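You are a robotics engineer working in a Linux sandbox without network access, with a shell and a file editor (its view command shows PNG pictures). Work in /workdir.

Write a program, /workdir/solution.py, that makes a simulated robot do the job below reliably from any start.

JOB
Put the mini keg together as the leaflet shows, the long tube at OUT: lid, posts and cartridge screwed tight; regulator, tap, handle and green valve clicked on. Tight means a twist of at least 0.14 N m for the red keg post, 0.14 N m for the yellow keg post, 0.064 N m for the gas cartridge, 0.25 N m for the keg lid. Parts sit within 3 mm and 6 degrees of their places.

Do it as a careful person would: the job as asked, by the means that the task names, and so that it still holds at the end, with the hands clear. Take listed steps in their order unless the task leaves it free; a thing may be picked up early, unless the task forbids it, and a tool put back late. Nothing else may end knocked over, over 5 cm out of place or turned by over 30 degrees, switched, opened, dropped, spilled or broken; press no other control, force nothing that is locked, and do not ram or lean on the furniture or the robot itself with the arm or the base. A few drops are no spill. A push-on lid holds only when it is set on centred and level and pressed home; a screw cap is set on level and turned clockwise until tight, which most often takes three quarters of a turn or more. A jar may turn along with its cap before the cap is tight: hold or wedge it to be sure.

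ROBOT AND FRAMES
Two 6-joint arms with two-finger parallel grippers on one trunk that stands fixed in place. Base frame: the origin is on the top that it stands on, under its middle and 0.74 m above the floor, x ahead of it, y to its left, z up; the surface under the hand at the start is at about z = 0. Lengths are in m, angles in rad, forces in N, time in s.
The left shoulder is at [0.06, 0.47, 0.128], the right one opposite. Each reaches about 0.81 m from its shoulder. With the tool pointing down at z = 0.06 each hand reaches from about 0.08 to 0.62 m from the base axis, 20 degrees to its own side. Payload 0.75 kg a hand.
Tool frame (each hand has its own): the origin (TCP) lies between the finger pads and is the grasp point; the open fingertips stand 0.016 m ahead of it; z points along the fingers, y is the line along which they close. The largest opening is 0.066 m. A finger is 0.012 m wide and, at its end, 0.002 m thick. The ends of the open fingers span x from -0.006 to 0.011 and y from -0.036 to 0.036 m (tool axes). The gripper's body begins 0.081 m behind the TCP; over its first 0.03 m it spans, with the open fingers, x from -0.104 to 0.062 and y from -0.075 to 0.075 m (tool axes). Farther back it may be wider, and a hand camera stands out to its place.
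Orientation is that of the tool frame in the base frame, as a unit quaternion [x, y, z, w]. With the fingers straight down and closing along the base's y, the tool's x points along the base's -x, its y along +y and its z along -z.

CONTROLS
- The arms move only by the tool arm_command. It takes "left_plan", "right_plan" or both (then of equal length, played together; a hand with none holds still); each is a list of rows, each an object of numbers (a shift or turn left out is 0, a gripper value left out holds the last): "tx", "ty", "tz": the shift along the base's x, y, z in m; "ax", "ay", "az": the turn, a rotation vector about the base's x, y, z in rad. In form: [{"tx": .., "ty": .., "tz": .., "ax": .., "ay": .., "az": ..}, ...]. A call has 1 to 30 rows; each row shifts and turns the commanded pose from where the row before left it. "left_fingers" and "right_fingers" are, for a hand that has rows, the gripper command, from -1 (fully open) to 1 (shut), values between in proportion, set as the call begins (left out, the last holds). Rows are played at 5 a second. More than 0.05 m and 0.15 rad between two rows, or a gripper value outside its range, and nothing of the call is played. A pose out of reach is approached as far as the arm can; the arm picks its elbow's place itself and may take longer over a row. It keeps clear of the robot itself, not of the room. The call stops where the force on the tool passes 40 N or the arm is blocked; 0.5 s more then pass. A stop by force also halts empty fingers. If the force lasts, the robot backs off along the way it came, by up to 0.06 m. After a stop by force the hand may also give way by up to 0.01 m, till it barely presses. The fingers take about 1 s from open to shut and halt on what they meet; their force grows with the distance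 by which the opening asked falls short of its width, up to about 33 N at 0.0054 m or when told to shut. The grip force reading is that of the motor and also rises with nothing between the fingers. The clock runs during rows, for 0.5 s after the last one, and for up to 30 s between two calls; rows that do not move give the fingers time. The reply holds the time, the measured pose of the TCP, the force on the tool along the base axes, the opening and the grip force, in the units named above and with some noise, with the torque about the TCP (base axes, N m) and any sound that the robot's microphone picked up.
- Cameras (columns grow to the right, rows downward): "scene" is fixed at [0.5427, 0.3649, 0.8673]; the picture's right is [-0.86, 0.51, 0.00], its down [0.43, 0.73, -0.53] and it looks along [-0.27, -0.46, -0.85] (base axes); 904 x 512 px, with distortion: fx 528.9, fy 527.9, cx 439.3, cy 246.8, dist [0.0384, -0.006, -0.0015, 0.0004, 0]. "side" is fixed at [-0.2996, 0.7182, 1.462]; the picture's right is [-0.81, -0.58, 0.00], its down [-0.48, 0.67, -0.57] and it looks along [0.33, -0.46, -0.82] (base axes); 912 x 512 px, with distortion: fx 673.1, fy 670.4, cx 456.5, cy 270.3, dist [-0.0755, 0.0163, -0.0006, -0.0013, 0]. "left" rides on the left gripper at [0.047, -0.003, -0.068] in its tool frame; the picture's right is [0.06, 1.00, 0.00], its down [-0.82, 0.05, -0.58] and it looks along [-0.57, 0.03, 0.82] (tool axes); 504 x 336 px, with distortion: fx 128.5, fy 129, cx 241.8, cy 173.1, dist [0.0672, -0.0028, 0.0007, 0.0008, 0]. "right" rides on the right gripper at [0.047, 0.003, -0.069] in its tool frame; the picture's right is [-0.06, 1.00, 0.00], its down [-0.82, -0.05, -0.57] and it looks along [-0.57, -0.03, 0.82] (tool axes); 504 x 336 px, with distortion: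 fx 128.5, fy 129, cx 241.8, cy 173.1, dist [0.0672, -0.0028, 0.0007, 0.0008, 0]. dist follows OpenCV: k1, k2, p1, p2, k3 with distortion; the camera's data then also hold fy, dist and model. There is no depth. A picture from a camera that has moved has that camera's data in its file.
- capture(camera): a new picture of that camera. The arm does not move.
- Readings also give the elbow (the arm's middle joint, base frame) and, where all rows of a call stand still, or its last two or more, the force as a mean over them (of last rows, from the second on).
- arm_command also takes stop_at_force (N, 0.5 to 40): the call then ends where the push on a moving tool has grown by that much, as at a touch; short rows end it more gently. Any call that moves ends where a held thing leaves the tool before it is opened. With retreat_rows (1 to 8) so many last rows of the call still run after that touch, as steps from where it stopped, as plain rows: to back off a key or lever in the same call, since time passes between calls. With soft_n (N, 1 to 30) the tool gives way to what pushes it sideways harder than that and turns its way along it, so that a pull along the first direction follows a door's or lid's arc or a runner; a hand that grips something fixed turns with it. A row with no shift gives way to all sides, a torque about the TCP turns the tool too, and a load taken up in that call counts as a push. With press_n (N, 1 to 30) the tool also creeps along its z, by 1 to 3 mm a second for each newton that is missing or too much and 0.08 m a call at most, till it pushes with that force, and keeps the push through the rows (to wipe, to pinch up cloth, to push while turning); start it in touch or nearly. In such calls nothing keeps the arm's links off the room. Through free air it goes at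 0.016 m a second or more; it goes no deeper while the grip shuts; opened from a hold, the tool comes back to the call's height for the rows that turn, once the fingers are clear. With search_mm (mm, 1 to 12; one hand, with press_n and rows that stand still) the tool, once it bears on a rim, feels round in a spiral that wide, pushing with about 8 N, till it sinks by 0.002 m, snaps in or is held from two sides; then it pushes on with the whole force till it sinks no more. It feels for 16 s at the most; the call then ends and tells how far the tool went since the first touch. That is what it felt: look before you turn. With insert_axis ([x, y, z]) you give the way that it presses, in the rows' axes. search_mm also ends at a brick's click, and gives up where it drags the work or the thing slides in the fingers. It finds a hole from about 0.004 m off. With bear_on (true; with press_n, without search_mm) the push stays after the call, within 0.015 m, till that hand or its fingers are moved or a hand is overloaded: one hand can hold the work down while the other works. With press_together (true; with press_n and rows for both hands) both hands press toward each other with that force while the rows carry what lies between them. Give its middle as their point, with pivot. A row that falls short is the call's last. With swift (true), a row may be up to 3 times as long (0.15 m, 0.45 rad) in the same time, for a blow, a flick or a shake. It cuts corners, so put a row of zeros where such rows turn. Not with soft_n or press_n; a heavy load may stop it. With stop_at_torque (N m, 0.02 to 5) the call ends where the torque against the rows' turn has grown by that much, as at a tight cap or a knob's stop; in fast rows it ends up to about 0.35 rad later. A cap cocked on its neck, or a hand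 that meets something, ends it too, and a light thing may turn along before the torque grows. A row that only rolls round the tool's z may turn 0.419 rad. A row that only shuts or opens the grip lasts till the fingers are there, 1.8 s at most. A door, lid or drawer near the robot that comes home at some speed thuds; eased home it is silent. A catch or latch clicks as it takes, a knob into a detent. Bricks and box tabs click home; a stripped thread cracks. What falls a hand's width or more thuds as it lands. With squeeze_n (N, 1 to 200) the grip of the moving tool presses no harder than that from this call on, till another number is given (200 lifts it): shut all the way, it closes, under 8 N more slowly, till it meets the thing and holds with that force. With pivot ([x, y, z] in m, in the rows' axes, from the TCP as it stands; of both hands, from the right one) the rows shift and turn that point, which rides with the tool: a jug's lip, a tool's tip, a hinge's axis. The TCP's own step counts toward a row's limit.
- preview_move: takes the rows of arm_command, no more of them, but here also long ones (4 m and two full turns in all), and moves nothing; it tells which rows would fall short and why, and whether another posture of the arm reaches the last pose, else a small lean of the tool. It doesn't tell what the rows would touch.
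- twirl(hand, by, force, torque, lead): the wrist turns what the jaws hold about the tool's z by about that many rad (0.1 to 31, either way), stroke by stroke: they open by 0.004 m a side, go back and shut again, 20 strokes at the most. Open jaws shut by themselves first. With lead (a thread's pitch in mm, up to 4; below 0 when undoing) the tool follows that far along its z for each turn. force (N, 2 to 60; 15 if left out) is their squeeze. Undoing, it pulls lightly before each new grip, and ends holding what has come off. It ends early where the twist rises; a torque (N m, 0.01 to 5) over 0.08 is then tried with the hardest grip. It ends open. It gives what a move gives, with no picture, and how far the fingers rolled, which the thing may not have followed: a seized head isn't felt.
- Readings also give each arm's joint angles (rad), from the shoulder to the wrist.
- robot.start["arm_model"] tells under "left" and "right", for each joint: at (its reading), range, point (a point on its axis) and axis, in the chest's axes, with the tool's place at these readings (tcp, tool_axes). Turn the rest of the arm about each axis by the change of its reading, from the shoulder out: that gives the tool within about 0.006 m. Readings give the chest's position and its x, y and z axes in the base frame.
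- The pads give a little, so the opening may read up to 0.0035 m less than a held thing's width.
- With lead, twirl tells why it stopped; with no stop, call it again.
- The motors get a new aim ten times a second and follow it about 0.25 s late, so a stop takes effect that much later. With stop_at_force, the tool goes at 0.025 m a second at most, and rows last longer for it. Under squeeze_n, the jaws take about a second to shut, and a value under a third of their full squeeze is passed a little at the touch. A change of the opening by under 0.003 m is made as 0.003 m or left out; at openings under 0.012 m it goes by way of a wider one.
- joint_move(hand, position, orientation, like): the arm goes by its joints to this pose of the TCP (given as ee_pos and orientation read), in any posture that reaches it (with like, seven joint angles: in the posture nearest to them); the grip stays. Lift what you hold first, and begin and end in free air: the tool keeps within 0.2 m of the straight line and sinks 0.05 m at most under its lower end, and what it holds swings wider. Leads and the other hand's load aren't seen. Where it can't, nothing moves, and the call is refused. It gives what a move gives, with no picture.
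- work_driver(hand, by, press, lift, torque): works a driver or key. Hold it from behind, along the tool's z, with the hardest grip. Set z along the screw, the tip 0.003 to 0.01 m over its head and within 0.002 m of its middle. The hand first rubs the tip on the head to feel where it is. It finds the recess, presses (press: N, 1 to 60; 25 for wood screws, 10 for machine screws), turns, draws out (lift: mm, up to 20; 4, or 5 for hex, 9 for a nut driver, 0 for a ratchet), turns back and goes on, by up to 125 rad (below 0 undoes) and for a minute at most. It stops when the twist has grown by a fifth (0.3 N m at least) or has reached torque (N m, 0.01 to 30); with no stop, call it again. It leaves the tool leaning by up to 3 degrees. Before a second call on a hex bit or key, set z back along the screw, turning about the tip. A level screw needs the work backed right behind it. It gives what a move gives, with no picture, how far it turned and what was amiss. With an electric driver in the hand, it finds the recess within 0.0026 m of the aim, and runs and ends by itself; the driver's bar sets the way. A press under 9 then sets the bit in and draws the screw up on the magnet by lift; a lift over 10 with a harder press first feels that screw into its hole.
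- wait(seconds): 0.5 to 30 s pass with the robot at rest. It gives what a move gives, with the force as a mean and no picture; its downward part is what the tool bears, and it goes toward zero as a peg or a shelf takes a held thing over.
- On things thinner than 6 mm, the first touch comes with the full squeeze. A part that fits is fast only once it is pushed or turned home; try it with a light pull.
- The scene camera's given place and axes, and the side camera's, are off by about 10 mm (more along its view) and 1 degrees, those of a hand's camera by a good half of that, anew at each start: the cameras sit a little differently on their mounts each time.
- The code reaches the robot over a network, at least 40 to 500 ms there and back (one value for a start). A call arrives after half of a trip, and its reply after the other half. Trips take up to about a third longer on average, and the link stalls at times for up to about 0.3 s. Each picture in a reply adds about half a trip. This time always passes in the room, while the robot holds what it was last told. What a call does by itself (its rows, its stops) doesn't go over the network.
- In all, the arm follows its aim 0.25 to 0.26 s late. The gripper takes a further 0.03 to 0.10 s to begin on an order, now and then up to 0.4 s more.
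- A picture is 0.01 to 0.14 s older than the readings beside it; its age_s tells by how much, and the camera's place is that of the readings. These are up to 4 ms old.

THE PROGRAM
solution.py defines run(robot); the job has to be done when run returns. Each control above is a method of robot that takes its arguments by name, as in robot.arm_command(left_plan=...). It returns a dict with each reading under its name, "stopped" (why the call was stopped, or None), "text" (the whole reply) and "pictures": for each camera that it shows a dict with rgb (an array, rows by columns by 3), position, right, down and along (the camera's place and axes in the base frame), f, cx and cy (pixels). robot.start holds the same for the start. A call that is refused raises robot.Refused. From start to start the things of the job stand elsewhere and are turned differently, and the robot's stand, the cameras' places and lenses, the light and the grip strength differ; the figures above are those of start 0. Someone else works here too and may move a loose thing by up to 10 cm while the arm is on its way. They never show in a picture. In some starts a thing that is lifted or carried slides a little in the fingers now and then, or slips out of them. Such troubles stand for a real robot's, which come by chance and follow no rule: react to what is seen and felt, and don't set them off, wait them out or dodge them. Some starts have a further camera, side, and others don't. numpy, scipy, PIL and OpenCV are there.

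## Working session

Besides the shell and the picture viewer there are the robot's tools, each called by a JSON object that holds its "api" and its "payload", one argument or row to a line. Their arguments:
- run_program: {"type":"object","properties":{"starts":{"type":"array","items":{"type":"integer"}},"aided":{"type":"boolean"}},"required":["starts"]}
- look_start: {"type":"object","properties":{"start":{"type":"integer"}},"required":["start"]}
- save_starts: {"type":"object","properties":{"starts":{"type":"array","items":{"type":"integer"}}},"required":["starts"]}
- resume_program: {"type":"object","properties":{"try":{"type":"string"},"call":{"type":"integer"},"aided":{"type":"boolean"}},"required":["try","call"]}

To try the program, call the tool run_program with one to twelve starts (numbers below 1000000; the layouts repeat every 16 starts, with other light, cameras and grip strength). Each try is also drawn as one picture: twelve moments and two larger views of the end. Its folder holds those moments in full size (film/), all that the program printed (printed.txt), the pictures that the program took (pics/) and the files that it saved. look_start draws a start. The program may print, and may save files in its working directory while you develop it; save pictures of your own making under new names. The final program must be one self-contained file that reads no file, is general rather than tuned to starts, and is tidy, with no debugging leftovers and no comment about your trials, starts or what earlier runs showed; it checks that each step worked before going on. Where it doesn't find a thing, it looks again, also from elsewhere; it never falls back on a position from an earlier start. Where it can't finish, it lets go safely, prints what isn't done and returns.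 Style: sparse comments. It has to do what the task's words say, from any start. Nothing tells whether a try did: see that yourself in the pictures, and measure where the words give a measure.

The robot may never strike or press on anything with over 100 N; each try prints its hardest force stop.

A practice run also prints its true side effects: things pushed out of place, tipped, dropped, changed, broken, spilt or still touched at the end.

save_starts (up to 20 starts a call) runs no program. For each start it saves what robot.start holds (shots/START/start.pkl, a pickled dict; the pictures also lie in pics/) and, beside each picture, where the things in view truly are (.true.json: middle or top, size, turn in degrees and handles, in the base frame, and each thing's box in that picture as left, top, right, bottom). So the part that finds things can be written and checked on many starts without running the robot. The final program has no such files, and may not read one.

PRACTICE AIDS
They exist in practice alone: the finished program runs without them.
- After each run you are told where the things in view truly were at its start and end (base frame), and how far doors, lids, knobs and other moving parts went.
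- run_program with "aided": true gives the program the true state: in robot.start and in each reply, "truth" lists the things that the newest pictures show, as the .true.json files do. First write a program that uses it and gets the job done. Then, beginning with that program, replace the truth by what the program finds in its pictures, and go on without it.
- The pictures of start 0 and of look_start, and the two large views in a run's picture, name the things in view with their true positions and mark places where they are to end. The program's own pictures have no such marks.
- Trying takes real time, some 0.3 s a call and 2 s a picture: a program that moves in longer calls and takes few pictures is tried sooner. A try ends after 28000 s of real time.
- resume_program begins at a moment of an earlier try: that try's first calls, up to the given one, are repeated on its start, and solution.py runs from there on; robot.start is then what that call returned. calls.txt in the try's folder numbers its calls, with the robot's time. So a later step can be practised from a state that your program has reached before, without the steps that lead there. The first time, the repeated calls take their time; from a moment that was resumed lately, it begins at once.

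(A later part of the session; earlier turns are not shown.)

```bash
cd /workdir && sed -n 420,725p solution.py
```

```text
    score = np.zeros(len(moves))
    for picture in pictures:
        P, t = edges(picture, T)
        uv, normal = edge_normals(picture, carry(moves, P), t @ np.swapaxes(moves[:, :3, :3], 1, 2))
        score += (np.minimum(picture.slope(uv, normal, sign), 0.3) * picture.shows(uv)).sum(1)
    return moves[np.argsort(-score)[:count]] @ T


# ---------------------------------------------------------------- the robot's shape

UPPER_ARM, FOREARM, HAND = np.array([0.05955, 0., 0.3]), 0.3, 0.1997
TOOL = np.array([[0., 0., 1.], [0., 1., 0.], [-1., 0., 0.]])
JOINT_LOW = np.array([-1.2, -1.3, 0.42, -2.9, 0.28, -2.93])
JOINT_HIGH = np.array([1.2, 1.1, 2.75, 2.9, 2.05, 2.93])
WIDE = 0.066
TIP = np.array([3., 0., 16.]) * MM

# One finger in tool axes (mm), y counted from its own tip: edges in sight, then cross-sections
# (z, least and most x, least and most y).
FINGER_EDGES = [((-1.28, 0.21, 16.), (7.23, 0.22, 16.), 5),
                ((8.24, 1.46, 16.34), (18.85, 25., -37.54), 14),
                ((-26.39, 6.92, -52.23), (-1.53, 0.2, 16.01), 16),
                ((18.35, 7.22, -52.42), (10.09, 6.05, -43.53), 4),
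                ((-19.58, 8.04, -72.), (-19.17, 7.86, -60.), 4)]
FINGER_CUTS = np.array([(16, -3, 9.3, 0.2, 2), (10, -4, 9.3, 0.8, 4.6), (-37.5, -21, 19, 5.4, 25),
                        (-43, -23, 24.5, 6, 27), (-52, -27, 24.5, 7, 28), (-58, -24, 22, 7.5, 28),
                        (-81, -20, 18.5, 8, 28)])
# Balls (x, y, z, radius in mm) that cover the rail, the motor and both camera housings.
BODY_BALLS = np.array(
    [(0, y, -95, 18) for y in range(-60, 61, 20)] + [(0, 0, z, 36) for z in (-125, -160, -195)]
    + [(50, 0, -76, 15), (46, 0, -94, 13), (28, 0, -104, 14), (-45, 0, -135, 20)]
    + [(x, y, z, 18) for x, z in ((-74, -102), (-92, -104), (-92, -128)) for y in (-10, 10)]) * MM


def finger_corners(heights):
    z = np.array(heights, float)
    x0, x1, y0, y1 = (np.interp(-z, -FINGER_CUTS[:, 0], c) for c in FINGER_CUTS.T[1:])
    return np.vstack([np.stack([x, y, z], 1) for x in (x0, (x0 + x1) / 2, x1) for y in (y0, y1)]) * MM


def both_fingers(points, opening):
    one = points + [0, opening / 2, 0]
    return np.vstack([one, one * [1, -1, 1]])


def hand_balls(opening):
    points = both_fingers(finger_corners((16, 10, 2, -8, -20, -37, -52, -70)), opening)
    return np.vstack([np.c_[points, np.zeros(len(points))], BODY_BALLS])


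def hand_hulls(opening):
    """What the hand hides from another camera."""
    fingers = [half for heights in ((16, 10, -37.5), (-37.5, -43, -52, -81))
               for half in np.split(both_fingers(finger_corners(heights), opening), 2)]
    boxes = [((-16, 16), (-76, 76), (-110, -80)), ((-36, 62), (-30, 30), (-200, -81)),
             ((36, 64), (-15, 15), (-90, -62))]
    return [Hull(points, 1 * MM) for points in fingers + [grid(*box) * MM for box in boxes]]


def finger_edges(opening):
    P = np.vstack([np.linspace(a, b, n + 2)[1:-1] for a, b, n in FINGER_EDGES]) * MM
    t = np.vstack([np.tile(unit(np.subtract(b, a)), (n, 1)) for a, b, n in FINGER_EDGES])
    return both_fingers(P, opening), np.vstack([t, t * [-1, 1, -1]])


def mask_fingers(picture, tool, opening):
    picture.free[:] = 1
    for heights in (np.linspace(16, -52, 18), np.linspace(-37, -72, 12)):
        for points in np.split(both_fingers(finger_corners(heights), opening), 2):
            uv = picture.project(carry(tool, points)).round().astype(np.int32)
            cv2.fillConvexPoly(picture.free, cv2.convexHull(uv), 0)
    picture.free = cv2.erode(picture.free, np.ones((5, 5), np.uint8))


def find_mount(picture, mount, opening):
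    """Where the camera truly sits on the hand, from where it sees the fingers."""
    P, t = finger_edges(opening)

    def edges(picture, T):
        keep = picture.shows(picture.project(carry(T, P)))
        return carry(T, P[keep]), t[keep] @ T[:3, :3].T

    picture.pose = mount
    steps = grid(span(12, 2), span(12, 2), span(20, 2)) * MM @ mount[:3, :3].T
    fits = [Fit([picture], edges, T, TIP, np.repeat([5 * MM, 0.015], 3), (6, 4, 3, 2, 1.5), sign=-1)
            for T in likeliest([picture], edges, np.eye(4), frame(p=steps), sign=-1)]
    best = max(fits, key=lambda fit: fit.score)
    return inverse(best.pose) @ mount, best.score


def chain(q):
    """Tool frame, elbow and wrist, seen from the shoulder."""
    upper = turn(Z, q[..., 0]) @ turn(Y, q[..., 1])
    fore = upper @ turn(Y, q[..., 2] - np.pi / 2)
    hand = fore @ turn(X, q[..., 3]) @ turn(Y, q[..., 4]) @ turn(X, q[..., 5])
    elbow = upper @ UPPER_ARM
    wrist = elbow + fore[..., 0] * FOREARM
    return frame(hand @ TOOL, wrist + hand[..., 0] * HAND), elbow, wrist


def unchain(T):
    """Joint angles for tool frames seen from the shoulder; nan where out of reach."""
    w = T[..., :3, 3] - T[..., :3, 2] * HAND
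    upper, bend, d = norm(UPPER_ARM), np.arctan2(UPPER_ARM[0], UPPER_ARM[2]), norm(w)
    with np.errstate(invalid='ignore'):
        lift = np.arccos((upper ** 2 + d * d - FOREARM ** 2) / (2 * upper * d))
        fold = np.arccos((upper ** 2 + FOREARM ** 2 - d * d) / (2 * upper * FOREARM))
    waist = np.arctan2(w[..., 1], w[..., 0])
    shoulder = np.arctan2(norm(w[..., :2]), w[..., 2]) - lift - bend
    elbow = np.pi - fold + bend
    fore = turn(Z, waist) @ turn(Y, shoulder + elbow - np.pi / 2)
    M = np.swapaxes(fore, -1, -2) @ T[..., :3, :3] @ TOOL.T
    return np.stack([waist, shoulder, elbow, np.arctan2(M[..., 1, 0], -M[..., 2, 0]),
                     np.arccos(np.clip(M[..., 0, 0], -1, 1)),
                     np.arctan2(M[..., 0, 1], M[..., 0, 2])], -1)


def jacobian(q, point=np.zeros(3)):
    """How a point of the tool shifts, and how the tool turns, with each joint."""
    T, *moved = chain(q + np.vstack([np.zeros(6), 1e-5 * np.eye(6)]))[0]
    return np.array([difference(T, M, carry(T, point)) for M in moved]).T / 1e-5


def weight_moments(q):
    """The arm's own weight as a moment on the shoulder and on the elbow (N m)."""
    T, elbow, wrist = chain(q)
    out = turn(Z, q[..., 0])[..., 0]
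    e, w, z = ((v * out).sum(-1) for v in (elbow, wrist, T[..., :3, 2]))
    on_elbow = 14.4 * (w - e) + 0.67 * z
    return np.stack([on_elbow + 25.2 * e, on_elbow], -1)


def tool_frame(point, heading, tilt=0.):
    """The tool at a point with its camera's side facing heading; tilt leans the hand that way."""
    return frame(turn(Z, heading) @ turn(Y, tilt) @ np.diag([1., -1., -1.]), point)


# ---------------------------------------------------------------- the things of the job

class Solid:
    """A box, or a cylinder along its z, that the arms keep clear of."""

    bore = -1.

    def __init__(self, place, half, round=False):
        self.place, self.half, self.round = place, np.array(half), round

    def distance(self, points, T=np.eye(4)):
        P = np.abs(carry(inverse(T @ self.place), points))
        a, b, c = (P[..., k] - self.half[k] for k in range(3))
        if self.round:
            radius = np.hypot(P[..., 0], P[..., 1])
            a, b = radius - self.half[0], self.bore - radius
        outside = np.sqrt(sum(np.maximum(d, 0) ** 2 for d in (a, b, c)))
        return outside + np.minimum(np.maximum(np.maximum(a, b), c), 0)


def drum(radius, z0, z1, place=np.eye(4)):
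    half = np.array([radius, radius, (z1 - z0) / 2]) * MM
    return Solid(place @ shift(z=(z0 + z1) / 2 * MM), half, round=True)


def box(low, high, place=np.eye(4)):
    low, high = np.array(low) * MM, np.array(high) * MM
    return Solid(place @ frame(p=(low + high) / 2), (high - low) / 2)


def rod(start, end, radius, colour, soft=()):
    length = norm(np.subtract(end, start))
    return Lathe([(0, 0), (radius, 0), (radius, length), (0, length)], colour,
                 frame(bend(UP, np.subtract(end, start)), np.array(start) * MM), soft)


def filling(body):
    """Cylinders that fill the outside of a turned body."""
    return [drum(max(a[0], b[0]), a[1], b[1], body.place)
            for a, b in zip(body.v / MM, body.v[1:] / MM) if b[1] > a[1]]


class Kind:
    """The shape of a thing: bodies give its edges, solids its bulk."""

    def __init__(self, name, bodies, solids, middle=(0, 0, 0), rests=(np.eye(4),)):
        self.name, self.bodies, self.solids, self.rests = name, bodies, solids, rests
        self.middle, self.holes, self.holds = np.array(middle) * MM, np.zeros((0, 3)), ()


# A place to hold a part, in mm: aside shifts the hand along its y, deeper along its z.
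Grip = collections.namedtuple('Grip', 'height width aside deeper cost', defaults=(0, 0, 0))


class Part(Kind):
    """A part, upright on z = 0 as it is to sit; lies: (tilt, roll in degrees, likelihood) of its rests."""

    def __init__(self, name, bodies, lies, grips, squeeze=200.):
        self.grips, self.squeeze, self.odds = grips, squeeze, [odds for _, _, odds in lies]
        self.skin = np.vstack([body.corners() for body in bodies])
        self.height, self.foot = self.skin[:, 2].max(), norm(self.skin[self.skin[:, 2] < MM]).max()
        turns = [turn(Y, tilt * DEG) @ turn(Z, roll * DEG) for tilt, roll, _ in lies]
        axis_middle = UP * self.height / 2
        rests = [frame(R, -(R @ axis_middle) * [1, 1, 0] - UP * (self.skin @ R[2]).min()) for R in turns]
        super().__init__(name, bodies, sum(map(filling, bodies), []), axis_middle / MM, rests)
        step = np.sqrt(self.height * np.ptp(self.skin[:, 0])) / 4.5
        self.coats = [(body.colour, *body.surface(step / (1 + (body.colour == 'steel'))))
                      for body in bodies]
        self.round = all(np.array_equal(body.place, np.eye(4)) for body in bodies)
        self.stands = self.height < 4 * self.foot


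class Thing:
    taken_from = None

    def __init__(self, kind, pose):
        self.kind, self.pose = kind, pose

    @property
    def middle(self):
        return carry(self.pose, self.kind.middle)

    def distance(self, points):
        return np.min([s.distance(points, self.pose) for s in self.kind.solids], axis=0)


def obstacle(name, *solids):
    return Thing(Kind(name, [], solids), np.eye(4))


def tube(name, length, shaft_grip):
    """A tube swings when it is held by its flange, unless the fingers reach well down its shaft."""
    profile = [(0, 0), (3.8, 0), (3.8, length - 2), (7, length - 2), (7, length), (3, length), (3, length - 1)]
    bodies = [Lathe(profile[:3], 'mirror', soft=(2,)), Lathe(profile[2:], 'steel', soft=(0, 4))]
    grips = [Grip(shaft_grip, 7.6), Grip(length - 1, 12, deeper=11, cost=length / 60), Grip(length - 1, 14, cost=4)]
    return Part(name, bodies, [(0, 0, 1), (90 - 183 / length, 0, 0.8)], grips)


def post(name, colour):
    profile = [(0, 13), (8.2, 13), (8.2, 0), (12.9, 0), (12.9, 14.2), (8.7, 14.2), (8.7, 32.8), (3, 32.8),
               (3, 20)]
    return Part(name, [Lathe(profile, colour, soft=(1, 8))], [(90, 0, 1), (0, 0, 1), (180, 0, 0.8)],
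                [Grip(9, 25.8), Grip(25, 17.4)])


def coupler(colour):
    return Lathe([(0, 17), (9.4, 17), (9.4, 0), (15, 0), (15, 17.5), (12.5, 17.5), (12.5, 31), (0, 31)],
                 colour, soft=(1,))


def block(name, x, y, z, holes, floor, holds):
    rims = [Lines(ring(r, 8, z) + [along, 0, 0]) for along, r in holes]
    kind = Kind(name, [Block(x, y, z), *rims], [box((-x / 2, -y / 2, 0), (x / 2, y / 2, z))], (0, 0, z))
    kind.holes, kind.holds = np.array([(along, 0, floor) for along, _ in holes]) * MM, holds
    return kind


DECK, PORT_X, PORT_TOP, NECK_TOP, LID_TOP = 114., 58., 124., 126., 132.
LABEL = np.array([47.5, -34., DECK])
PORT = [(7, DECK), (7, PORT_TOP), (4.7, PORT_TOP), (4.7, 90)]
KEG = Kind('keg', [
    Lathe([(0, 0), (87.6, 0), (87.6, 12), (86, 12), (86, 109.6), (82.2, DECK), (18.2, DECK),
           (18.2, NECK_TOP), (16.2, NECK_TOP), (16.2, 60)], soft=(2, 3, 9)),
    *(Lathe(PORT, place=shift(side * PORT_X * MM), soft=(3,)) for side in (-1, 1)),
    *(rectangle(*LABEL * [side, 1, 1], 12.2, 7) for side in (-1, 1))],
    [drum(88, 0, 14), drum(86, 0, DECK), drum(18, 0, NECK_TOP),
     *(drum(7, 0, PORT_TOP, shift(side * PORT_X * MM)) for side in (-1, 1))], (0, 0, DECK))
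KEG_BULK = Lathe([(0, 0), (90, 0), (90, DECK), (0, DECK)])

LEAN = frame(turn(Y, 30 * DEG))
LEAFLET = Kind('leaflet', [Sheet(carry(LEAN, np.array([(0, -210, 310), (0, -210, 0), (0, 210, 0), (0, 210, 310)])))],
               [box((0, -212, 0), (120, 212, 315), LEAN)])

# Another job's battery, leads, jar and leaflet, from between the plugs of its blue lead.
OTHER_KIT = Kind('other kit', [], [
    box((-260, -110, 0), (-194, 8, 39)), box((-240, -132, 0), (-214, 30, 9)), box((-183, -170, 0), (29, 30, 9)),
    box((-260, 45, 0), (300, 300, 140)), box((10, 25, 0), (300, 300, 300))])

GASKET = Part('gasket', [Lathe([(20.2, 0), (27, 0), (27, 6), (20.2, 6), (20.2, 0)], 'orange', soft=(4,))],
              [(0, 0, 1)], [Grip(4.5, 7.6, 23.2), Grip(4.5, 7.6, -23.2)], 15.)
GASKET.solids[0].bore = 20.2 * MM
LID = Part('lid', [Lathe([(19.5, 0), (26.8, 0), (26.8, 14)], 'mirror', soft=(2,)),
                   Lathe([(26.8, 14), (5, 14), (5, 8)], 'steel', soft=(2,))],
           [(0, 0, 1)], [Grip(9, 53.6)])
VALVE = Part('green valve', [Lathe([(0, 0), (4.6, 0), (4.6, 6), (8.7, 6), (8.7, 20.8), (7.5, 22), (0, 22)],
                                   'green', soft=(4, 5))],
             [(90, 0, 1), (0, 0, 0.8), (180, 0, 0.8)], [Grip(16, 17.4)])
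TUBES = SHORT_TUBE, LONG_TUBE = tube('short tube', 36, 25), tube('long tube', 106, 84)
POPPET = Part('poppet', [Lathe([(0, 0), (2.5, 0), (2.5, 7.2), (5, 7.2), (5, 19)], 'mirror', soft=(2, 4)),
                         Lathe([(5, 19), (5, 21.8), (2.6, 23.2), (2.6, 26), (0, 26)], 'steel', soft=(0, 2))],
              [(0, 0, 1), (90, 0, 0.8)], [Grip(17, 10)])
SLENDER = (*TUBES, POPPET)
RED_POST, YELLOW_POST = post('red post', 'red'), post('yellow post', 'yellow')
REGULATOR = Part('regulator', [
    coupler('steel'), Lathe([(9.6, 31), (9.6, 40), (4.8, 40), (4.8, 32), (0, 32)], 'steel', soft=(3,)),
    rod((0, -12, 34), (0, -22, 34), 13.2, 'black')], [(98.5, -7, 1), (98.5, 187, 1), (0, 0, 0.9)],
    [Grip(11, 30), Grip(26, 25), Grip(27, 34.5, -4.75), Grip(27, 34.5, 4.75)])
TAP = Part('tap', [
    coupler('black'), rod((0, 0, 31), (0, 0, 41), 2.8, 'steel', (1,)),
    rod((0, -12, 24.5), (0, -36, 24.5), 4, 'steel', (1, 2)), rod((0, -36, 24.5), (0, -46.5, 11.5), 4, 'steel', (1,))],
    [(98, 14, 1), (98, 166, 1), (0, 0, 0.9)], [Grip(11, 30), Grip(26, 25)])
HANDLE = Part('handle', [Lathe([(0, 9), (4, 9), (4, 0), (9.6, 0), (9.6, 10), (12, 44), (9, 50), (0, 50)],
                               'brown', soft=(1,))], [(87, 0, 1), (0, 0, 0.9)], [Grip(40, 23.6)])
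CARTRIDGE = Part('cartridge', [Lathe([(0, 0), (4, 0), (4, 8), (8.9, 18.3), (8.9, 56), (4.8, 64), (0, 64)],
                                     'gold', soft=(2, 3, 4))], [(90, 0, 1)], [Grip(36, 17.8), Grip(50, 17.8)])
BLOCKS = [block('tube block', 150, 60, 22, [(-54, 4.5), (-18, 4.5), (18, 3.2), (54, 3.2)], 4, TUBES),
          block('cartridge block', 50, 50, 30, [(0, 9.5)], 4, (CARTRIDGE,)),
          block('valve block', 44, 44, 16, [(0, 5)], 10, (VALVE,))]
PARTS = [GASKET, LID, VALVE, SHORT_TUBE, LONG_TUBE, POPPET, POPPET, RED_POST, YELLOW_POST, REGULATOR, TAP,
```

```bash
cd /workdir && cat src/50_find.py src/60_survey.py src/65_scene.py | cut -c1-160
```

```text
# ---------------------------------------------------------------- finding things

WORK_LOW, WORK_HIGH = np.array([0.04, -0.58]), np.array([0.63, 0.335])
FAR_LOW, FAR_HIGH = np.array([0., -0.635]), np.array([0.69, 0.385])
GAZE = unit(np.array([-0.27, 0., 1.]))


def peaks(score, count, apart):
    """Indices of the highest places of a map that lie apart by so many cells."""
    score, found = score.copy(), []
    for _ in range(count):
        i, j = np.unravel_index(score.argmax(), score.shape)
        found.append((i, j))
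        score[max(i - apart, 0):i + apart + 1, max(j - apart, 0):j + apart + 1] = -np.inf
    return found


def disc_mean(image, inner, outer):
    r = norm(grid(span(outer, 1), span(outer, 1))).reshape(2 * round(outer) + 1, -1)
    kernel = ((r >= inner) & (r <= outer)).astype(np.float32)
    return cv2.filter2D(image.astype(np.float32), -1, kernel / kernel.sum())


def streaks(image, length):
    """Per cell: how much a map stands out along a thin bar of so many cells, at the bar's best yaw."""
    side = span(length / 2 + 5, 1)
    cells, scores = grid(side, side, [0]).reshape(len(side), -1, 3), []
    for yaw in np.arange(0, np.pi, 2 / length):
        along, across, _ = np.moveaxis(np.abs(cells @ turn(Z, yaw)), -1, 0)
        gap = np.hypot(np.maximum(along - length / 2 + 1, 0), across)
        on, off = ramp(gap, 1.5, 0.5), (gap > 2.5) & (gap < 5)
        scores.append(cv2.filter2D(image.astype(np.float32), -1, on / on.sum() - off / off.sum()))
    return np.max(scores, axis=0)


def edges_of(kind, blockers=()):
    return lambda picture, T: edge_points(picture, kind.bodies, T, blockers)


def rim_of_keg(picture, T, spacing):
    return edge_points(picture, KEG.bodies[:1], T, spacing=spacing)


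def fit_keg(picture, T, reaches):
    return Fit([picture], edges_of(KEG), T, KEG.middle, np.repeat([0.01, 0.06], 3), reaches)


def polished(picture, fit):
    """A poor fit of the keg may have caught the wrong rim, so it is tried again from nearby."""
    for step in np.random.default_rng(0).normal(size=(30, 6)) * [4 * MM, 4 * MM, 6 * MM, 0.05, 0.05, 0.03]:
        if fit.score < 0.5:
            other = fit_keg(picture, nudged(fit.pose, step, fit.about), (6, 4, 3, 2, 1.5))
            fit = other if other.score > fit.score else fit
    return fit


def spot_keg(picture):
    """The keg in a picture whose camera may be some degrees off: by its deck, neck and labels."""
    xs, ys = np.arange(0.05, 0.65, 0.003), np.arange(-0.5, 0.35, 0.003)
    cells = np.c_[grid(xs, ys), np.full(len(xs) * len(ys), DECK * MM)].reshape(len(xs), -1, 3)
    uv = picture.project(cells)
    light, red, yellow = np.moveaxis(sample(picture.tint(), uv), -1, 0)
    grey = ramp(red + yellow, -0.2, -0.4) * ramp(light, -0.8, -0.3) * picture.shows(uv)
    hole = np.clip(disc_mean(light, 9, 14) - disc_mean(light, 0, 3.5), 0, 1.2)
    score = disc_mean(grey, 9, 24) - disc_mean(grey, 32, 38) + hole * picture.shows(uv) * 0.6
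    yaws, scales = grid(np.arange(72) * 5 * DEG, np.arange(0.85, 1.2, 0.05)).T
    marks = np.vstack([(ring(4, 5) + LABEL * [side, 1, 0]) for side in (-1, 1)]
                      + [ring(1.5, 5) + [side * PORT_X, 0, 0] for side in (-1, 1)]) * MM
    fits = []
    for cell in peaks(score, 3, 12):
        spots = cells[cell] + carry(spin(yaws), marks) * scales[:, None, None]
        seen = sample(picture.tint(), picture.project(spots)).reshape(-1, 4, 5, 3).mean(2)
        match = (np.minimum(seen[:, 0, 1], 0.3) * 3 + np.minimum(seen[:, 1, 2] - seen[:, 1, 1], 0.3)
                 - seen[:, 2:, 0].mean(1) * 0.5)
        k = match.argmax()
        for scale, yaw in grid(scales[k] * np.array([0.94, 1, 1.06]), yaws[k] + np.array([-3, 3]) * DEG):
            deck = picture.eye + (cells[cell] - picture.eye) / scale
            fits.append(fit_keg(picture, frame(turn(Z, yaw), deck - KEG.middle), (8, 6, 4, 3, 2)))
    best = max(fits, key=lambda fit: fit.score)
    fits = [fit_keg(picture, best.pose, (reach, 3, 2, 1.5)) for reach in (3, 6, 9)]
    return polished(picture, max(fits, key=lambda fit: fit.score))


def calibrate(arms, sights, keg):
    """Fits the arms' errors and the keg's place to (picture, fit) pairs of the keg."""
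    doubt = np.r_[0.012, 0.02, 0.02, 0.05, 0.04, 0.07, 0.002, 0.002, [1.5 * MM] * 3,
                  [0.25 * MM] * 3, [0.003] * 3]
    doubt = np.r_[0.1, 0.1, 1., np.tile(doubt, len(arms))]
    seen = np.array([inverse(picture.pose) @ fit.alone for picture, fit in sights])
    angles = np.array([picture.q for picture, _ in sights])
    owner = np.array([arms.index(picture.arm) for picture, _ in sights])
    slack = np.diag(np.repeat([0.3 * MM, 0.003], 3) ** 2)
    roots = np.array([np.linalg.cholesky(np.linalg.inv(np.linalg.inv(fit.H + np.eye(6)) + slack)).T
                      for _, fit in sights])
    start = keg.pose

    def placed(x):
        return shift(x[0], x[1]) @ start @ spin(x[2])

    def misses(x):
        T, out = placed(x), np.zeros((len(sights), 6))
        for k, arm in enumerate(arms):
            errors, own = x[3 + 17 * k:20 + 17 * k], np.flatnonzero(owner == k)
            for i, S in zip(own, arm.tool(angles[own], errors) @ arm.mount(errors) @ seen[own]):
                out[i] = roots[i] @ difference(T, S, carry(T, KEG.middle))
        return out

    x = np.concatenate([np.zeros(3)] + [arm.errors for arm in arms])
    for _ in range(8):
        miss = misses(x)
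        weight = np.repeat(1 / np.sqrt(1 + (miss ** 2).sum(1) / 25), 6)
        J = np.stack([(misses(x + 1e-4 * d) - miss).ravel() / 1e-4 for d in np.diag(doubt)], 1)
        x = x - doubt * np.linalg.solve(J.T @ (J * weight[:, None]) + np.eye(len(x)),
                                        J.T @ (weight * miss.ravel()) + x / doubt)
    for k, arm in enumerate(arms):
        arm.errors = x[3 + 17 * k:20 + 17 * k]
    keg.pose = placed(x)
    return norm(misses(x))  # dev


def viewpoints(arm, point, distances, tilts, room=0.03, headings=18):
    """Joint angles and camera places from which the hand's camera looks at a point."""
    heading, tilt, distance = grid(np.arange(headings) * 2 * np.pi / headings, np.array(tilts) * DEG, distances).T
    T = tool_frame(np.zeros(3), heading, tilt)
    eyes = point - T[:, :3, :3] @ GAZE * distance[:, None]
    T[:, :3, 3] = eyes - T[:, :3, :3] @ arm.mount()[:3, 3]
    q = arm.solve(T)
    keep = arm.reaches(q, 0.05)
    q, eyes = q[keep], eyes[keep]
    keep = arm.room(q, ignore=[arm.world.other(arm)]) > room if len(q) else []
    return q[keep], eyes[keep]
# ---------------------------------------------------------------- getting to know the scene

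def home_angles(arm):
    return np.array([arm.facing * 0.25, -0.45, 1.75, 0., 1.55, 0.])


def park(arm):
    if effort(arm.q, home_angles(arm)) > 0.3:
        arm.travel(home_angles(arm), rest=0)


def learn_mount(arm):
    for attempt in range(4):
        picture = arm.look()
        picture.free[:] = 1
        mount, score = find_mount(picture, arm.told_mount, arm.opening)
        if score > 0.7:
            arm.seen_mount = mount
            return
        arm.travel(home_angles(arm) + [0.3 * attempt * arm.facing, 0.2, -0.1, 0, 0, 0], rest=2)
    raise Trouble(f'the {arm.side} camera does not show its fingers')


def first_sight(arm, guesses):
    tried = [arm.q + 9]
    for x, y in guesses * 2:
        q, _ = viewpoints(arm, np.array([x, y, DECK * MM]), (0.19, 0.22), range(-60, 31, 15))
        if len(q):
            stale = ramp(effort(q[:, None], np.array(tried)).min(1), 1, 0)
            tried.append(q[np.argmin(effort(q, arm.q) + 4 * np.abs(q[:, 4] - 1.3) + 5 * stale)])
            picture = arm.look_from(tried[-1])
            fit = spot_keg(picture)
            if fit.score > 0.38 and fit.count > 150:
                return picture, fit
    raise Trouble('the keg was not found')


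def learn_arm(world, arm, sights, keg, count=10):
    """Looks at the keg from postures that lie far apart and fits the arm's errors to that."""
    arms = world.arms[:world.arms.index(arm) + 1]
    own = [sights[-1][0].q]
    calibrate(arms, sights, keg)
    for k in range(count):
        q, _ = viewpoints(arm, keg.middle, (0.14, 0.17, 0.21), range(-75, 46, 15))
        novelty = effort(q[:, None], np.array(own)).min(1)
        own.append(q[np.argmax(np.minimum(novelty, 0.8 + 0.5 * k) - 0.25 * effort(q, arm.q))])
        picture = arm.look_from(own[-1])
        fits = [fit_keg(picture, keg.pose, r) for r in ((8, 6, 4, 3, 2, 1.5), (4, 3, 2, 1.5))]
        fit = polished(picture, max(fits + [spot_keg(picture)] if k < 4 else fits, key=lambda fit: fit.score))
        if fit.score > 0.3:
            sights.append((picture, fit))
            calibrate(arms, sights, keg)
    for k, (picture, _) in enumerate(sights):
        picture.arm.place_camera(picture)
        sights[k] = picture, fit_keg(picture, keg.pose, (3, 2, 1.5))
    return calibrate(arms, sights, keg)  # dev: calibrate(arms, sights, keg)


def flat_pose(T):
    return frame(turn(Z, np.arctan2(T[1, 0], T[0, 0])), T[:3, 3] * [1, 1, 0])


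def get_ready(world):
    unknown = obstacle('unseen', box((0, -700, 0), (700, 700, 140)), box((480, -700, 0), (700, 700, 300)))
    world.things.append(unknown)
    for arm in world.arms:
        learn_mount(arm)
    park(world.arms[1])
    sights, keg = [], None
    for arm in world.arms:
        guesses = [keg.middle[:2]] * 2 if keg else [(0.3, -0.1), (0.3, -0.3), (0.3, 0.05)]
        sights.append(first_sight(arm, guesses))
        if keg is None:
            keg = Thing(KEG, flat_pose(sights[0][1].pose))
            world.things.append(keg)
        miss = learn_arm(world, arm, sights, keg)  # dev: learn_arm(world, arm, sights, keg)
        note(arm.side, 'calib', np.median(miss), miss.max(), len(miss), min(f.score for _, f in sights))
        park(arm)
    return keg, unknown


def survey(world, keg, arms, low, high, most, enough=2.2, distances=(0.26, 0.3), room=0.03):
    """Pictures of a patch of the table, taken till every spot was seen well from several places."""
    spots = grid(np.arange(low[0], high[0], 0.025), np.arange(low[1], high[1], 0.025), [0.01])
    spots = spots[np.min([t.distance(spots) for t in world.things if t.kind.name != 'unseen'], axis=0) > 0.01]
    targets = grid(*(np.linspace(a, b, int((b - a) / 0.11) + 3)[1:-1] for a, b in zip(low, high)), [0])
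    seen, pictures = np.zeros(len(spots)), []
    for arm in arms:
        park(world.other(arm))
        lens = arm.look()
        q = np.vstack([viewpoints(arm, target, distances, (-20, 0, 20), room, headings=9)[0]
                       for target in targets])
        gains = []
        for lens.pose in arm.tool(q) @ arm.mount():
            way = spots - lens.eye
            behind = KEG_BULK.hit(carry(inverse(keg.pose), lens.eye), unit(way)) < norm(way)
            gains.append((lens.shows(lens.project(spots)) & ~behind) * (0.3 / norm(way)) ** 2
                         * ramp(-unit(way)[:, 2], 0.6, 0.85))
        gains, taken = np.array(gains).reshape(-1, len(spots)), [arm.q + 9]
        own = norm(spots - arm.shoulder) < norm(spots - world.other(arm).shoulder) + 0.1
        for _ in range(most if len(q) else 0):
            want = np.maximum(enough - seen, 0) * (own | (arm is arms[-1]))
            fresh = ramp(effort(q[:, None], np.array(taken)).min(1), 0, 0.8)
            worth = np.minimum(gains, want) @ want * fresh
            k = np.argmax(worth / (2.5 + effort(q, arm.q)))
            if worth[k] < 6:
                break
            pictures.append(arm.look_from(q[k]))
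            seen += gains[k] * (effort(arm.q, q[k]) < 0.3)
            taken.append(q[k])
        park(arm)
    return pictures


def close_views(world, point, steep=False, count=3):
    """Pictures of a point from as near as there is room, from sides that lie apart."""
    keg = blockers_of(thing for thing in world.things if thing.kind is KEG)
    for distances in ((0.14, 0.17), (0.14, 0.17, 0.2, 0.23), (0.17, 0.2, 0.23, 0.27, 0.32)):
        options = []
        for arm in world.arms:
            q, eyes = viewpoints(arm, point, distances, (-45, -30, -15, 0, 15, 30), 0.02)
            free = np.array([not hidden(eye, point + ring(0.012, 5, 0.012), keg).any() for eye in eyes], bool)
            if steep:
                free &= angle_between(eyes - point, UP) < 32 * DEG
            at_work = effort(arm.q, home_angles(arm)) > 0.3
            options.append((free.sum() * (1.5 if at_work else 1), arm, q[free], eyes[free]))
        _, arm, q, eyes = max(options, key=lambda option: option[0])
        if len(q) >= count:
            break
        if steep:
            return close_views(world, point)
    park(world.other(arm))
    pictures = []
    for _ in range(count if len(q) else 0):
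        apart = np.min([angle_between(eyes - point, p.eye - point) for p in pictures] + [np.full(len(q), 0.8)], axis=0)
        pictures.append(arm.look_from(q[np.argmax(apart - 0.1 * effort(q, arm.q) - 3 * norm(eyes - point))], WIDE))
    return pictures
# ---------------------------------------------------------------- keeping track of things

SURE, POSSIBLE, CRISP = 0.4, 0.28, 0.45
KEG_DOUBT = np.array([0.004, 0.004, 0.002, 0.01, 0.01, 0.03])


def note(*words):
    pass


def shown(name, picture, *fits):
    pass


class Scene:
    """Where the keg, the parts and everything around them are."""

    def __init__(self, world):
        self.world, self.seated, self.doubted, self.sought, self.done = world, [], [], [], {}
        self.keg, unknown = get_ready(world)
        pictures = survey(world, self.keg, world.arms, WORK_LOW, WORK_HIGH, 10)
        world.things.append(Thing(LEAFLET, find_leaflet(pictures, self.keg).pose))
        world.things += find_other_kit(pictures)
        world.things.remove(unknown)
        ground = Ground(pictures, WORK_LOW, WORK_HIGH, keg=self.keg)
        for kind in BLOCKS:
            world.things += find_block(kind, ground, world.things)
        world.things += find_parts(PARTS, ground, world.things, 0.2)
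        for part in sorted(self.loose(), key=lambda part: part.middle[1]):
            part = self.look_near(part.kind, part.middle, part)
            if part and part.score < SURE:
                world.things.remove(part)
        for kind in self.missing():
            self.search(kind, ground)

    def missing(self):
        kinds = list(PARTS)
        for part in self.loose() + self.seated:
            kinds.remove(part.kind)
        return kinds

    def loose(self, kind=None):
        return [thing for thing in self.world.things if isinstance(thing.kind, Part)
                and thing not in self.seated and kind in (None, thing.kind)]

    def near(self, point, without=(), reach=0.15):
        return [t for t in self.world.things if t not in without and t.distance(point) < reach]

    def keg_edges(self, picture, T, without=None):
        things = [(KEG, T)] + [(part.kind, T @ part.seat) for part in self.seated if part is not without]
        blockers = [(kind.bodies, pose) for kind, pose in things] + picture.loads
        found = [edge_points(picture, kind.bodies, pose, blockers[:k] + blockers[k + 1:], 2.5 if k else 4)
                 for k, (kind, pose) in enumerate(things)]
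        return np.vstack([P for P, _ in found]), np.vstack([t for _, t in found])

    def sight_keg(self, pictures, point=KEG.middle, reach=0.02):
        """The keg's pose as the pictures show it, best near a point of the keg."""
        T = self.keg.pose
        fits = [Fit(pictures, self.keg_edges, T, point, KEG_DOUBT, reaches)
                for reaches in ((3, 2, 1.5), (8, 5, 3, 2, 1.5))]
        fit = max(fits, key=lambda fit: fit.score)
        if fit.score < 0.45:
            moves = frame(p=grid(span(reach, 0.002), span(reach, 0.002), [0]))
            T = likeliest(pictures, functools.partial(rim_of_keg, spacing=6), T, moves)[0]
            for start in likeliest(pictures, self.keg_edges, T, T @ spin(span(45, 1) * DEG) @ inverse(T), 1):
                moved = Fit(pictures, self.keg_edges, start, point, KEG_DOUBT, (3, 2, 1.5))
                fit = moved if moved.score > fit.score + 0.03 else fit
        note('keg', fit.score, fit.count, difference(self.keg.pose, fit.pose, fit.about) * 1e3)
        if fit.score < 0.22 or fit.count < 30:
            raise Trouble('the keg is not where it was')
        self.keg.pose = flat_pose(fit.pose)
        for part in self.seated:
            part.pose = self.keg.pose @ part.seat
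        return fit.pose

    def register(self, pictures, point):
        """The keg's pose in the last picture, and the pictures that show it, made to agree on it."""
        kegs = {}
        for picture in pictures:
            try:
                kegs[picture] = self.sight_keg([picture], point)
            except Trouble:
                if picture is pictures[-1]:
                    raise
        for picture, keg in kegs.items():
            picture.pose = kegs[pictures[-1]] @ inverse(keg) @ picture.pose
        return kegs[pictures[-1]], list(kegs)

    def find_keg(self, arm):
        """Looks down on the whole keg, which may have been moved."""
        park(self.world.other(arm))
        q, _ = viewpoints(arm, self.keg.middle, (0.18, 0.22), range(-45, 16, 15), 0.025)
        if len(q):
            arm.travel(q[np.argmin(effort(q, arm.q) + 2 * np.abs(q[:, 4] - 1.3))], rest=2)
        self.sight_keg([arm.look()], reach=0.11)

    def spot(self, kind, pictures, place, reach):
        """The best guesses at a part round a place: on the table, and on the keg if the place is up there."""
        known = self.world.things
        low, high = np.maximum(place[:2] - reach, FAR_LOW), np.minimum(place[:2] + reach, FAR_HIGH)
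        found = find_parts([kind], Ground(pictures, low, high, keg=self.keg), known, POSSIBLE)
        if place[2] > DECK * MM:
            middle = self.keg.middle[:2]
            for level, reach in ((DECK * MM, 0.085), (LID_TOP * MM, 0.03)):
                found += find_parts([kind], Ground(pictures, middle - reach, middle + reach, level), known, POSSIBLE)
        return [self.either_way(guess, pictures) for guess in found]

    def either_way(self, part, pictures):
        """A found part refitted; a slender one that lies may as well point the other way."""
        parts = [part]
        if part.kind in SLENDER and abs(part.pose[2, 2]) < 0.5:
            parts.append(Thing(part.kind, nudged(part.pose, np.r_[0, 0, 0, UP * np.pi], part.middle)))
        for part in parts:
            part.score, part.edges = refit(part, pictures, blockers_of(self.near(part.middle)))
        return max(parts, key=lambda part: part.edges)

    def look_near(self, kind, place, old=None):
        """Looks closely for a part at or near a place; what it finds replaces old."""
        for _ in range(3):
            pictures = close_views(self.world, place, place[2] > DECK * MM)
            if not pictures:
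                return old
            if old:
                self.world.things.remove(old)
            found = self.spot(kind, pictures, place, 0.04)
            if old and old.taken_from is None:
                found.append(self.either_way(Thing(kind, old.pose), pictures))
            if all(guess.score < SURE for guess in found):
                found += self.spot(kind, pictures, place, 0.14)
            found = [guess for guess in found if not overlap(guess, self.keg, 0)]
            guess = max(found, key=lambda guess: guess.score, default=None)
            if not guess or guess.score < POSSIBLE:
                note('look', kind.name, place * 1e3, 'NOTHING')
                return None
            note('look', kind.name, place * 1e3, guess.score, guess.edges, guess.middle * 1e3, guess.pose[2, 2], guess)
            shown('look', pictures[-1], (kind, guess.pose))
            self.world.things.append(guess)
            if norm((guess.middle - place)[:2]) < 0.035:
                break
            old, place = guess, guess.middle
        return guess

    def find_again(self, part):
        """Looks for a part where it was last. A poor find, or a spot that keeps failing, is dropped."""
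        found = self.look_near(part.kind, part.middle, part)
        if found:
            self.doubted += [found.middle] * int(part.taken_from is None and norm(found.middle - part.middle) < 0.004)
            if self.trust(found) < SURE:
                self.world.things.remove(found)

    def trust(self, part):
        return part.score - 0.06 * sum(norm(place - part.middle) < 0.008 for place in self.doubted)

    def search(self, kind, ground=None):
        """Looks for a part all over the table, anew unless its pictures are given, and on the keg.

        A second search goes on to the table's margins."""
        note('SEARCH', kind.name)
        things, places, seen = self.world.things, [], []
        if not ground:
            low, high, most = (FAR_LOW, FAR_HIGH, 14) if kind in self.sought else (WORK_LOW, WORK_HIGH, 10)
            self.sought.append(kind)
            ground = Ground(survey(self.world, self.keg, self.world.arms, low, high, most), low, high, keg=self.keg)
            places = [self.keg.middle + 0.01 * UP]
        for place in [guess.middle for guess in find_parts([kind] * 4, ground, things, 0.2)] + places:
            part = self.look_near(kind, place)
            if part and self.trust(part) > SURE:
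                return part
            if part:
                things.remove(part)
                seen.append(part)
        if seen:
            things.append(max(seen, key=self.trust))
            return things[-1]
```

```bash
cd /workdir; ls tmp/*leaf* 2>/dev/null; ls runs/076_start142/film; python - <<'E'
import cv2
im=cv2.imread('/workdir/runs/076_start142/film/11_2465s.png'); print(im.shape)
E
```

```text
00_0s.png
01_61s.png
02_132s.png
03_229s.png
04_365s.png
05_559s.png
06_852s.png
07_1052s.png
08_1296s.png
09_1598s.png
10_2083s.png
11_2465s.png
(400, 640, 3)
```

```bash
cd /workdir && cat src/55_parts.py | cut -c1-160
```

```text
# ---------------------------------------------------------------- telling the parts apart

CELL = 0.0025
VIEW_SLACK = (0.4 * MM, 0.003)


def likeness(colour, picture, uv):
    """How well pixels fit a material, from 0 to 1. A mirror shows the wood, but darker."""
    if colour == 'rough':
        return 0.65 * sample(picture.roughness(), uv)
    if colour == 'glint':
        return 1.4 * likeness('steel', picture, uv)
    light, red, yellow = np.moveaxis(sample(picture.tint(), uv), -1, 0)
    warm, hue = red + yellow, red - 0.6 * yellow
    limits = {
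        'steel': [(warm, -0.12, -0.35), (np.abs(hue), 0.25, 0.12), (light, -1.1, -0.6)],
        'wood': [(np.abs(warm), 0.4, 0.25), (np.abs(hue), 0.12, 0.06), (light, -0.2, 0)],
        'light': [(light, -0.3, 0.4)],
        'black': [(light, -0.3, -0.8), (warm, 0.05, -0.2)],
        'mirror': [(light, 0, -0.3), (np.abs(hue), 0.15, 0.08)],
        'green': [(hue, -0.15, -0.4), (red, -0.15, -0.35)],
        'yellow': [(hue, -0.08, -0.25), (red, -0.45, -0.3)],
        'gold': [(hue, -0.03, -0.15), (red, -0.4, -0.25)],
        'blue': [(warm, -0.9, -1.3)],
        'red': [(hue, 0.25, 0.45)],
        'orange': [(red, 0.08, 0.22), (hue, 0.02, 0.08), (hue, 0.55, 0.4)],
        'brown': [(hue, 0.03, 0.08), (hue, 0.35, 0.25), (light, 0.1, -0.2)]}
    return np.prod([ramp(*limit) for limit in limits[colour]], axis=0)


def colour_at(colour, T):
    """Up on the keg, steel parts only stand out by their pattern. Lying, a mirror has a bright back."""
    if colour in ('steel', 'mirror') and T[2, 3] > 0.1:
        return 'rough'
    return 'glint' if colour == 'mirror' and abs(T[2, 2]) < 0.5 else colour


def blockers_of(things):
    return [(thing.kind.bodies, thing.pose) for thing in things if thing.kind.bodies]


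def best_views(pictures, point, blockers, count):
    """The nearest pictures that show a point and its surroundings."""
    around = point + ring(0.012, 5)
    showing = [p for p in pictures if p.shows(p.project(around)).sum() > 3]
    showing.sort(key=lambda p: norm(p.eye - point))
    return list(itertools.islice((p for p in showing if hidden(p.eye, around, blockers).sum() < 2), count))


class Ground:
    """A patch of a level surface, and the pictures' views of it past the keg."""

    def __init__(self, pictures, low, high, level=0., keg=None):
        self.xs, self.ys = (np.arange(a, b, CELL) for a, b in zip(low, high))
        self.pictures, self.level, self.masks = pictures, level, []
        for picture in pictures:
            mask = picture.free.copy()
            if keg:
                uv = picture.project(carry(keg.pose, KEG.bodies[0].corners(24)))
                cv2.fillConvexPoly(mask, cv2.convexHull(uv.round().astype(np.int32)), 0)
            self.masks.append(cv2.erode(mask, np.ones((3, 3), np.uint8), borderValue=0))

    def chart(self, height, colour):
        """The mean over the pictures of the likeness to a colour, at a height above each cell."""
        cells = grid(self.xs, self.ys, [self.level + height]).reshape(len(self.xs), -1, 3)
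        total = weights = 0.
        for picture, mask in zip(self.pictures, self.masks):
            uv = picture.project(cells.astype(np.float32))
            weight = sample(mask, uv, cv2.INTER_NEAREST) / (norm(cells - picture.eye) / 0.3) ** 3
            if colour == 'rough':
                weight = weight * ramp(unit(picture.eye - cells)[..., 2], 0.6, 0.85)
            total, weights = total + weight * likeness(colour, picture, uv), weights + weight
        return total / (weights + 0.15)

    def covers(self, point):
        return self.xs[0] < point[0] < self.xs[-1] and self.ys[0] < point[1] < self.ys[-1]

    def places(self, score, count, apart):
        return [np.array([self.xs[i], self.ys[j], self.level])
                for i, j in peaks(score, count, int(apart / CELL)) if score[i, j] > 0.08]


def colour_score(kind, poses, pictures, blockers, seated=False):
    """For a stack of poses: how well the part's colours show on it, and not around it."""
    sums = np.zeros((4, len(poses)))
    for picture in pictures:
        for colour, points, normals in kind.coats:
            colour = colour if seated else colour_at(colour, poses[0])
            P, N = carry(poses, points), normals @ np.swapaxes(poses[:, :3, :3], 1, 2)
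            ray = unit(P - picture.eye)
            facing = np.maximum(-(ray * N).sum(-1), 0) / (4 if colour == 'mirror' else 1)
            seen = ~hidden(picture.eye, P[len(P) // 2], blockers + picture.hands) / norm(picture.eye - P)
            side = N - ray * (N * ray).sum(-1, keepdims=True)
            contour = (norm(side) > 0.9) * (colour != 'mirror')
            around = P + unit(side) * 0.005, contour, 1.8 if colour == 'glint' else 0.6
            for k, (where, weight, worth) in enumerate(((P, facing, 1), around)):
                uv = picture.project(where)
                weight = weight * seen * picture.shows(uv)
                sums[2 * k] += worth * (weight * likeness(colour, picture, uv)).sum(1)
                sums[2 * k + 1] += weight.sum(1)
    return sums[0] / (sums[1] + 1) - sums[2] / (sums[3] + 1)


def levelled(kind, T):
    """The pose T, tilted into the nearest of the ways in which the part rests."""
    up, ups = T[2, :3], np.array([UP] + [rest[2, :3] for rest in kind.rests])
    if kind.round:
        ups[:, :2] = norm(ups[:, :2])[:, None] * unit(up[:2] + 1e-9)
    return T @ frame(bend(ups[(ups @ up).argmax()], up), kind.middle) @ frame(p=-kind.middle)


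def fit_resting(kind, T, pictures, blockers, reaches=(3, 2, 1.5), start=None, tilt=0.004):
    doubt = np.array([0.006, 0.006, 0.003, tilt, tilt, 0.2])
    return Fit(pictures, edges_of(kind, blockers), T, kind.middle, doubt, reaches, slack=VIEW_SLACK, start=start)


def merit(kind, fit, pictures, blockers, seated=False):
    return np.sqrt(max(colour_score(kind, fit.pose[None], pictures, blockers, seated)[0], 0) * fit.score)


def refit(part, pictures, blockers, seated=False):
    """Sets a part's pose from close pictures; it may be some millimetres off.

    Returns the merit and how well the edges fit."""
    kind, T = part.kind, levelled(part.kind, part.pose)
    moves = frame(p=grid(*[span(6, 1.2)] * 3) * MM)
    fits = [fit_resting(kind, T, pictures, blockers, (4, 3, 2, 1.5))]
    fits += [fit_resting(kind, T, pictures, blockers, (2, 1.5, 1.5), start)
             for start in likeliest(pictures, edges_of(kind, blockers), T, moves)]
    fits.append(fit_resting(kind, part.pose, pictures, blockers, (4, 3, 3, 2, 1.5), tilt=0.25))
    merits = [merit(kind, fit, pictures, blockers, seated) for fit in fits]
    merits[-1] -= 0.1
    best = fits[np.argmax(merits)]
    part.pose = best.pose
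    return max(merits), best.score


class Guess(Thing):
    """A part's likeliest pose near a place, for one way of resting."""

    def __init__(self, kind, rest, place, pictures, blockers, odds=1.):
        upright = kind.round and abs(rest[2, 2]) > 0.95
        reach = 0.004 if kind.round else 0.01
        count = 1 if upright else 96 if kind is LONG_TUBE else 24
        x, y, yaw = grid(span(reach, reach / 2), span(reach, reach / 2), np.arange(count) * 2 * np.pi / count).T
        poses = frame(p=place) @ shift(x, y) @ spin(yaw) @ rest
        views = best_views(pictures, place + UP * carry(rest, kind.skin)[:, 2].max(), blockers, 4)
        self.kind, self.pose, self.score = kind, poses[0], 0.
        if not views:
            return
        colours = colour_score(kind, poses, views[:3], blockers)
        starts = [colours.argmax(), (colours - (np.cos(yaw - yaw[colours.argmax()]) > 0)).argmax()]
        for k in starts[:1 if upright else 2] if colours.max() > 0.15 else ():
            start = poses[k]
            if place[2] > 0.1:
                moves = frame(p=grid(span(6, 1.2), span(6, 1.2), [0]) * MM)
                start = likeliest(views, edges_of(kind, blockers), start, moves, 1)[0]
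            fit = fit_resting(kind, start, views, blockers, tilt=0.004 if upright else 0.03)
            score = merit(kind, fit, views, blockers) * (1 - 0.25 / len(views) ** 2) * odds
            if score > self.score:
                self.pose, self.score = fit.pose, score


def guesses_for(kind, ground, known, count):
    blockers = blockers_of(known)
    holes = [hole for thing in known if kind in thing.kind.holds for hole in carry(thing.pose, thing.kind.holes)]
    found = [Guess(kind, np.eye(4), hole, ground.pictures, blockers) for hole in holes if ground.covers(hole)]
    charts, cells = {}, grid(ground.xs, ground.ys, [ground.level + 0.008]).reshape(len(ground.xs), -1, 3)
    free = np.min([thing.distance(cells) for thing in known], axis=0) > 0
    for rest, odds in zip(kind.rests, kind.odds):
        coats = [(colour_at(colour, shift(z=ground.level) @ rest), points) for colour, points, _ in kind.coats]
        colour, points = max((coat for coat in coats if coat[0] != 'mirror'), key=lambda coat: len(coat[1]))
        P = carry(rest, np.vstack([points for _, points in coats]) if colour == 'rough' else points)
        centre, height = P[:, :2].mean(0), round(np.percentile(P[:, 2], 75) / 0.004) * 0.004
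        if (height, colour) not in charts:
            charts[height, colour] = ground.chart(height, colour)
        chart, r = charts[height, colour], norm(P[:, :2] - centre) / CELL
        if kind in SLENDER and abs(rest[2, 2]) < 0.5:
            centre, score = np.zeros(2), streaks(chart, kind.height / CELL)
        else:
            inner, outer = (r.min(), r.max()) if kind is GASKET else (0, np.percentile(r, 70))
            score = disc_mean(chart, inner, outer) - disc_mean(chart, r.max() + 1, r.max() + 4)
        found += [Guess(kind, shift(*-centre) @ rest, place, ground.pictures, blockers, odds)
                  for place in ground.places(score * free, count + 2 * (colour in ('steel', 'rough', 'glint')), 0.015)]
    return found


def overlap(a, b, gap=2 * MM):
    """Whether two things would lie in each other."""
    core = carry(a.pose, np.linspace(0.15, 0.85, 5)[:, None] * 2 * a.kind.middle)
    return a.kind is not GASKET and b.distance(core).min() < gap


def find_parts(kinds, ground, known, least=0.3):
    """The best fitting parts, as many of each kind as kinds holds, each in a place of its own."""
    wanted, found = list(kinds), []
    guesses = sum((guesses_for(kind, ground, known, 3 + kinds.count(kind)) for kind in dict.fromkeys(kinds)), [])
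    for guess in sorted(guesses, key=lambda guess: -guess.score):
        others = found + [thing for thing in known if not len(thing.kind.holes)]
        if guess.score > least and guess.kind in wanted and not any(
                overlap(guess, other) or other in found and overlap(other, guess) for other in others):
            wanted.remove(guess.kind)
            found.append(guess)
    return found


def fit_flat(kind, T, pictures, blockers, reaches=(4, 3, 2)):
    doubt = np.array([0.01, 0.01, 0.002, 0.002, 0.002, 0.1])
    return Fit(pictures, edges_of(kind, blockers), T, kind.middle, doubt, reaches, slack=VIEW_SLACK)


def find_block(kind, ground, known):
    """A wooden block, by its top, which is lighter than the table."""
    light = 0.7 * ground.chart(kind.middle[2], 'light')
    wood = ground.chart(kind.middle[2], 'wood')
    slopes, cells = np.clip(np.gradient(light), -0.05, 0.05), grid(span(36, 1), span(36, 1), [0]) * CELL
    yaws, scores = np.arange(0, 180, 3) * DEG, []
    for yaw in yaws:
        top = ramp((np.abs(cells @ turn(Z, yaw)) - kind.solids[0].half)[:, :2].max(1), CELL, -CELL).reshape(73, 73)
        edges = np.gradient(top)
        score = sum(cv2.filter2D(slope, -1, edge) for slope, edge in zip(slopes, edges)) / np.hypot(*edges).sum()
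        scores.append(20 * score * cv2.filter2D(wood, -1, top / top.sum()))
    blockers, fits = blockers_of(known), []
    for i, j in peaks(np.max(scores, axis=0), 5, 8):
        T = shift(ground.xs[i], ground.ys[j]) @ spin(yaws[np.argmax([score[i, j] for score in scores])])
        views = best_views(ground.pictures, carry(T, kind.middle), blockers, 4)
        if views and all(thing.distance(T[:3, 3] + UP * 0.005) > 0.015 for thing in known):
            for fit in (fit_flat(kind, T @ spin(yaw), views, blockers) for yaw in (0, np.pi)):
                fits.append((fit.score + max(score[i, j] for score in scores), fit.pose))
    score, pose = max(fits, key=lambda fit: fit[0], default=(0, None))
    note('block', kind.name, sorted([round(f[0], 2) for f in fits])[::-1])
    return [Thing(kind, pose)] if score > 0.6 else []


def find_other_kit(pictures):
    ground = Ground(pictures, (0.3, 0.2), (0.7, 0.6))
    blue = disc_mean(ground.chart(0.006, 'blue'), 0, 3)
    pair = np.roll(blue, 8, 0) + np.roll(blue, -8, 0) - blue
    return [Thing(OTHER_KIT, frame(p=place)) for place in ground.places(pair - 0.15, 1, 0)]


def find_leaflet(pictures, keg):
    x, y, yaw = grid(np.arange(0.38, 0.64, 0.008), np.arange(-0.26, 0.1, 0.012), span(12, 4) * DEG).T
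    poses = shift(x, y) @ spin(yaw)
    face = np.vstack([grid([0], span(200, 50), [12]), grid([0], [-198, 198], [60, 120])]) * MM
    beside = np.vstack([grid([-12], span(200, 50), [0]), grid([-5], [-235, 235], [0, 10])]) * MM
    score = 0.
    for picture in pictures:
        for points, sign in ((carry(LEAN, face), 1), (beside, -1)):
            uv = picture.project(carry(poses, points))
            white = likeness('steel', picture, uv)
            score = score + sign * ((white - 0.5) * picture.shows(uv)).sum(1)
    T = poses[score.argmax()]
    return fit_flat(LEAFLET, T, pictures, blockers_of([keg]), (8, 5, 3, 2))
```

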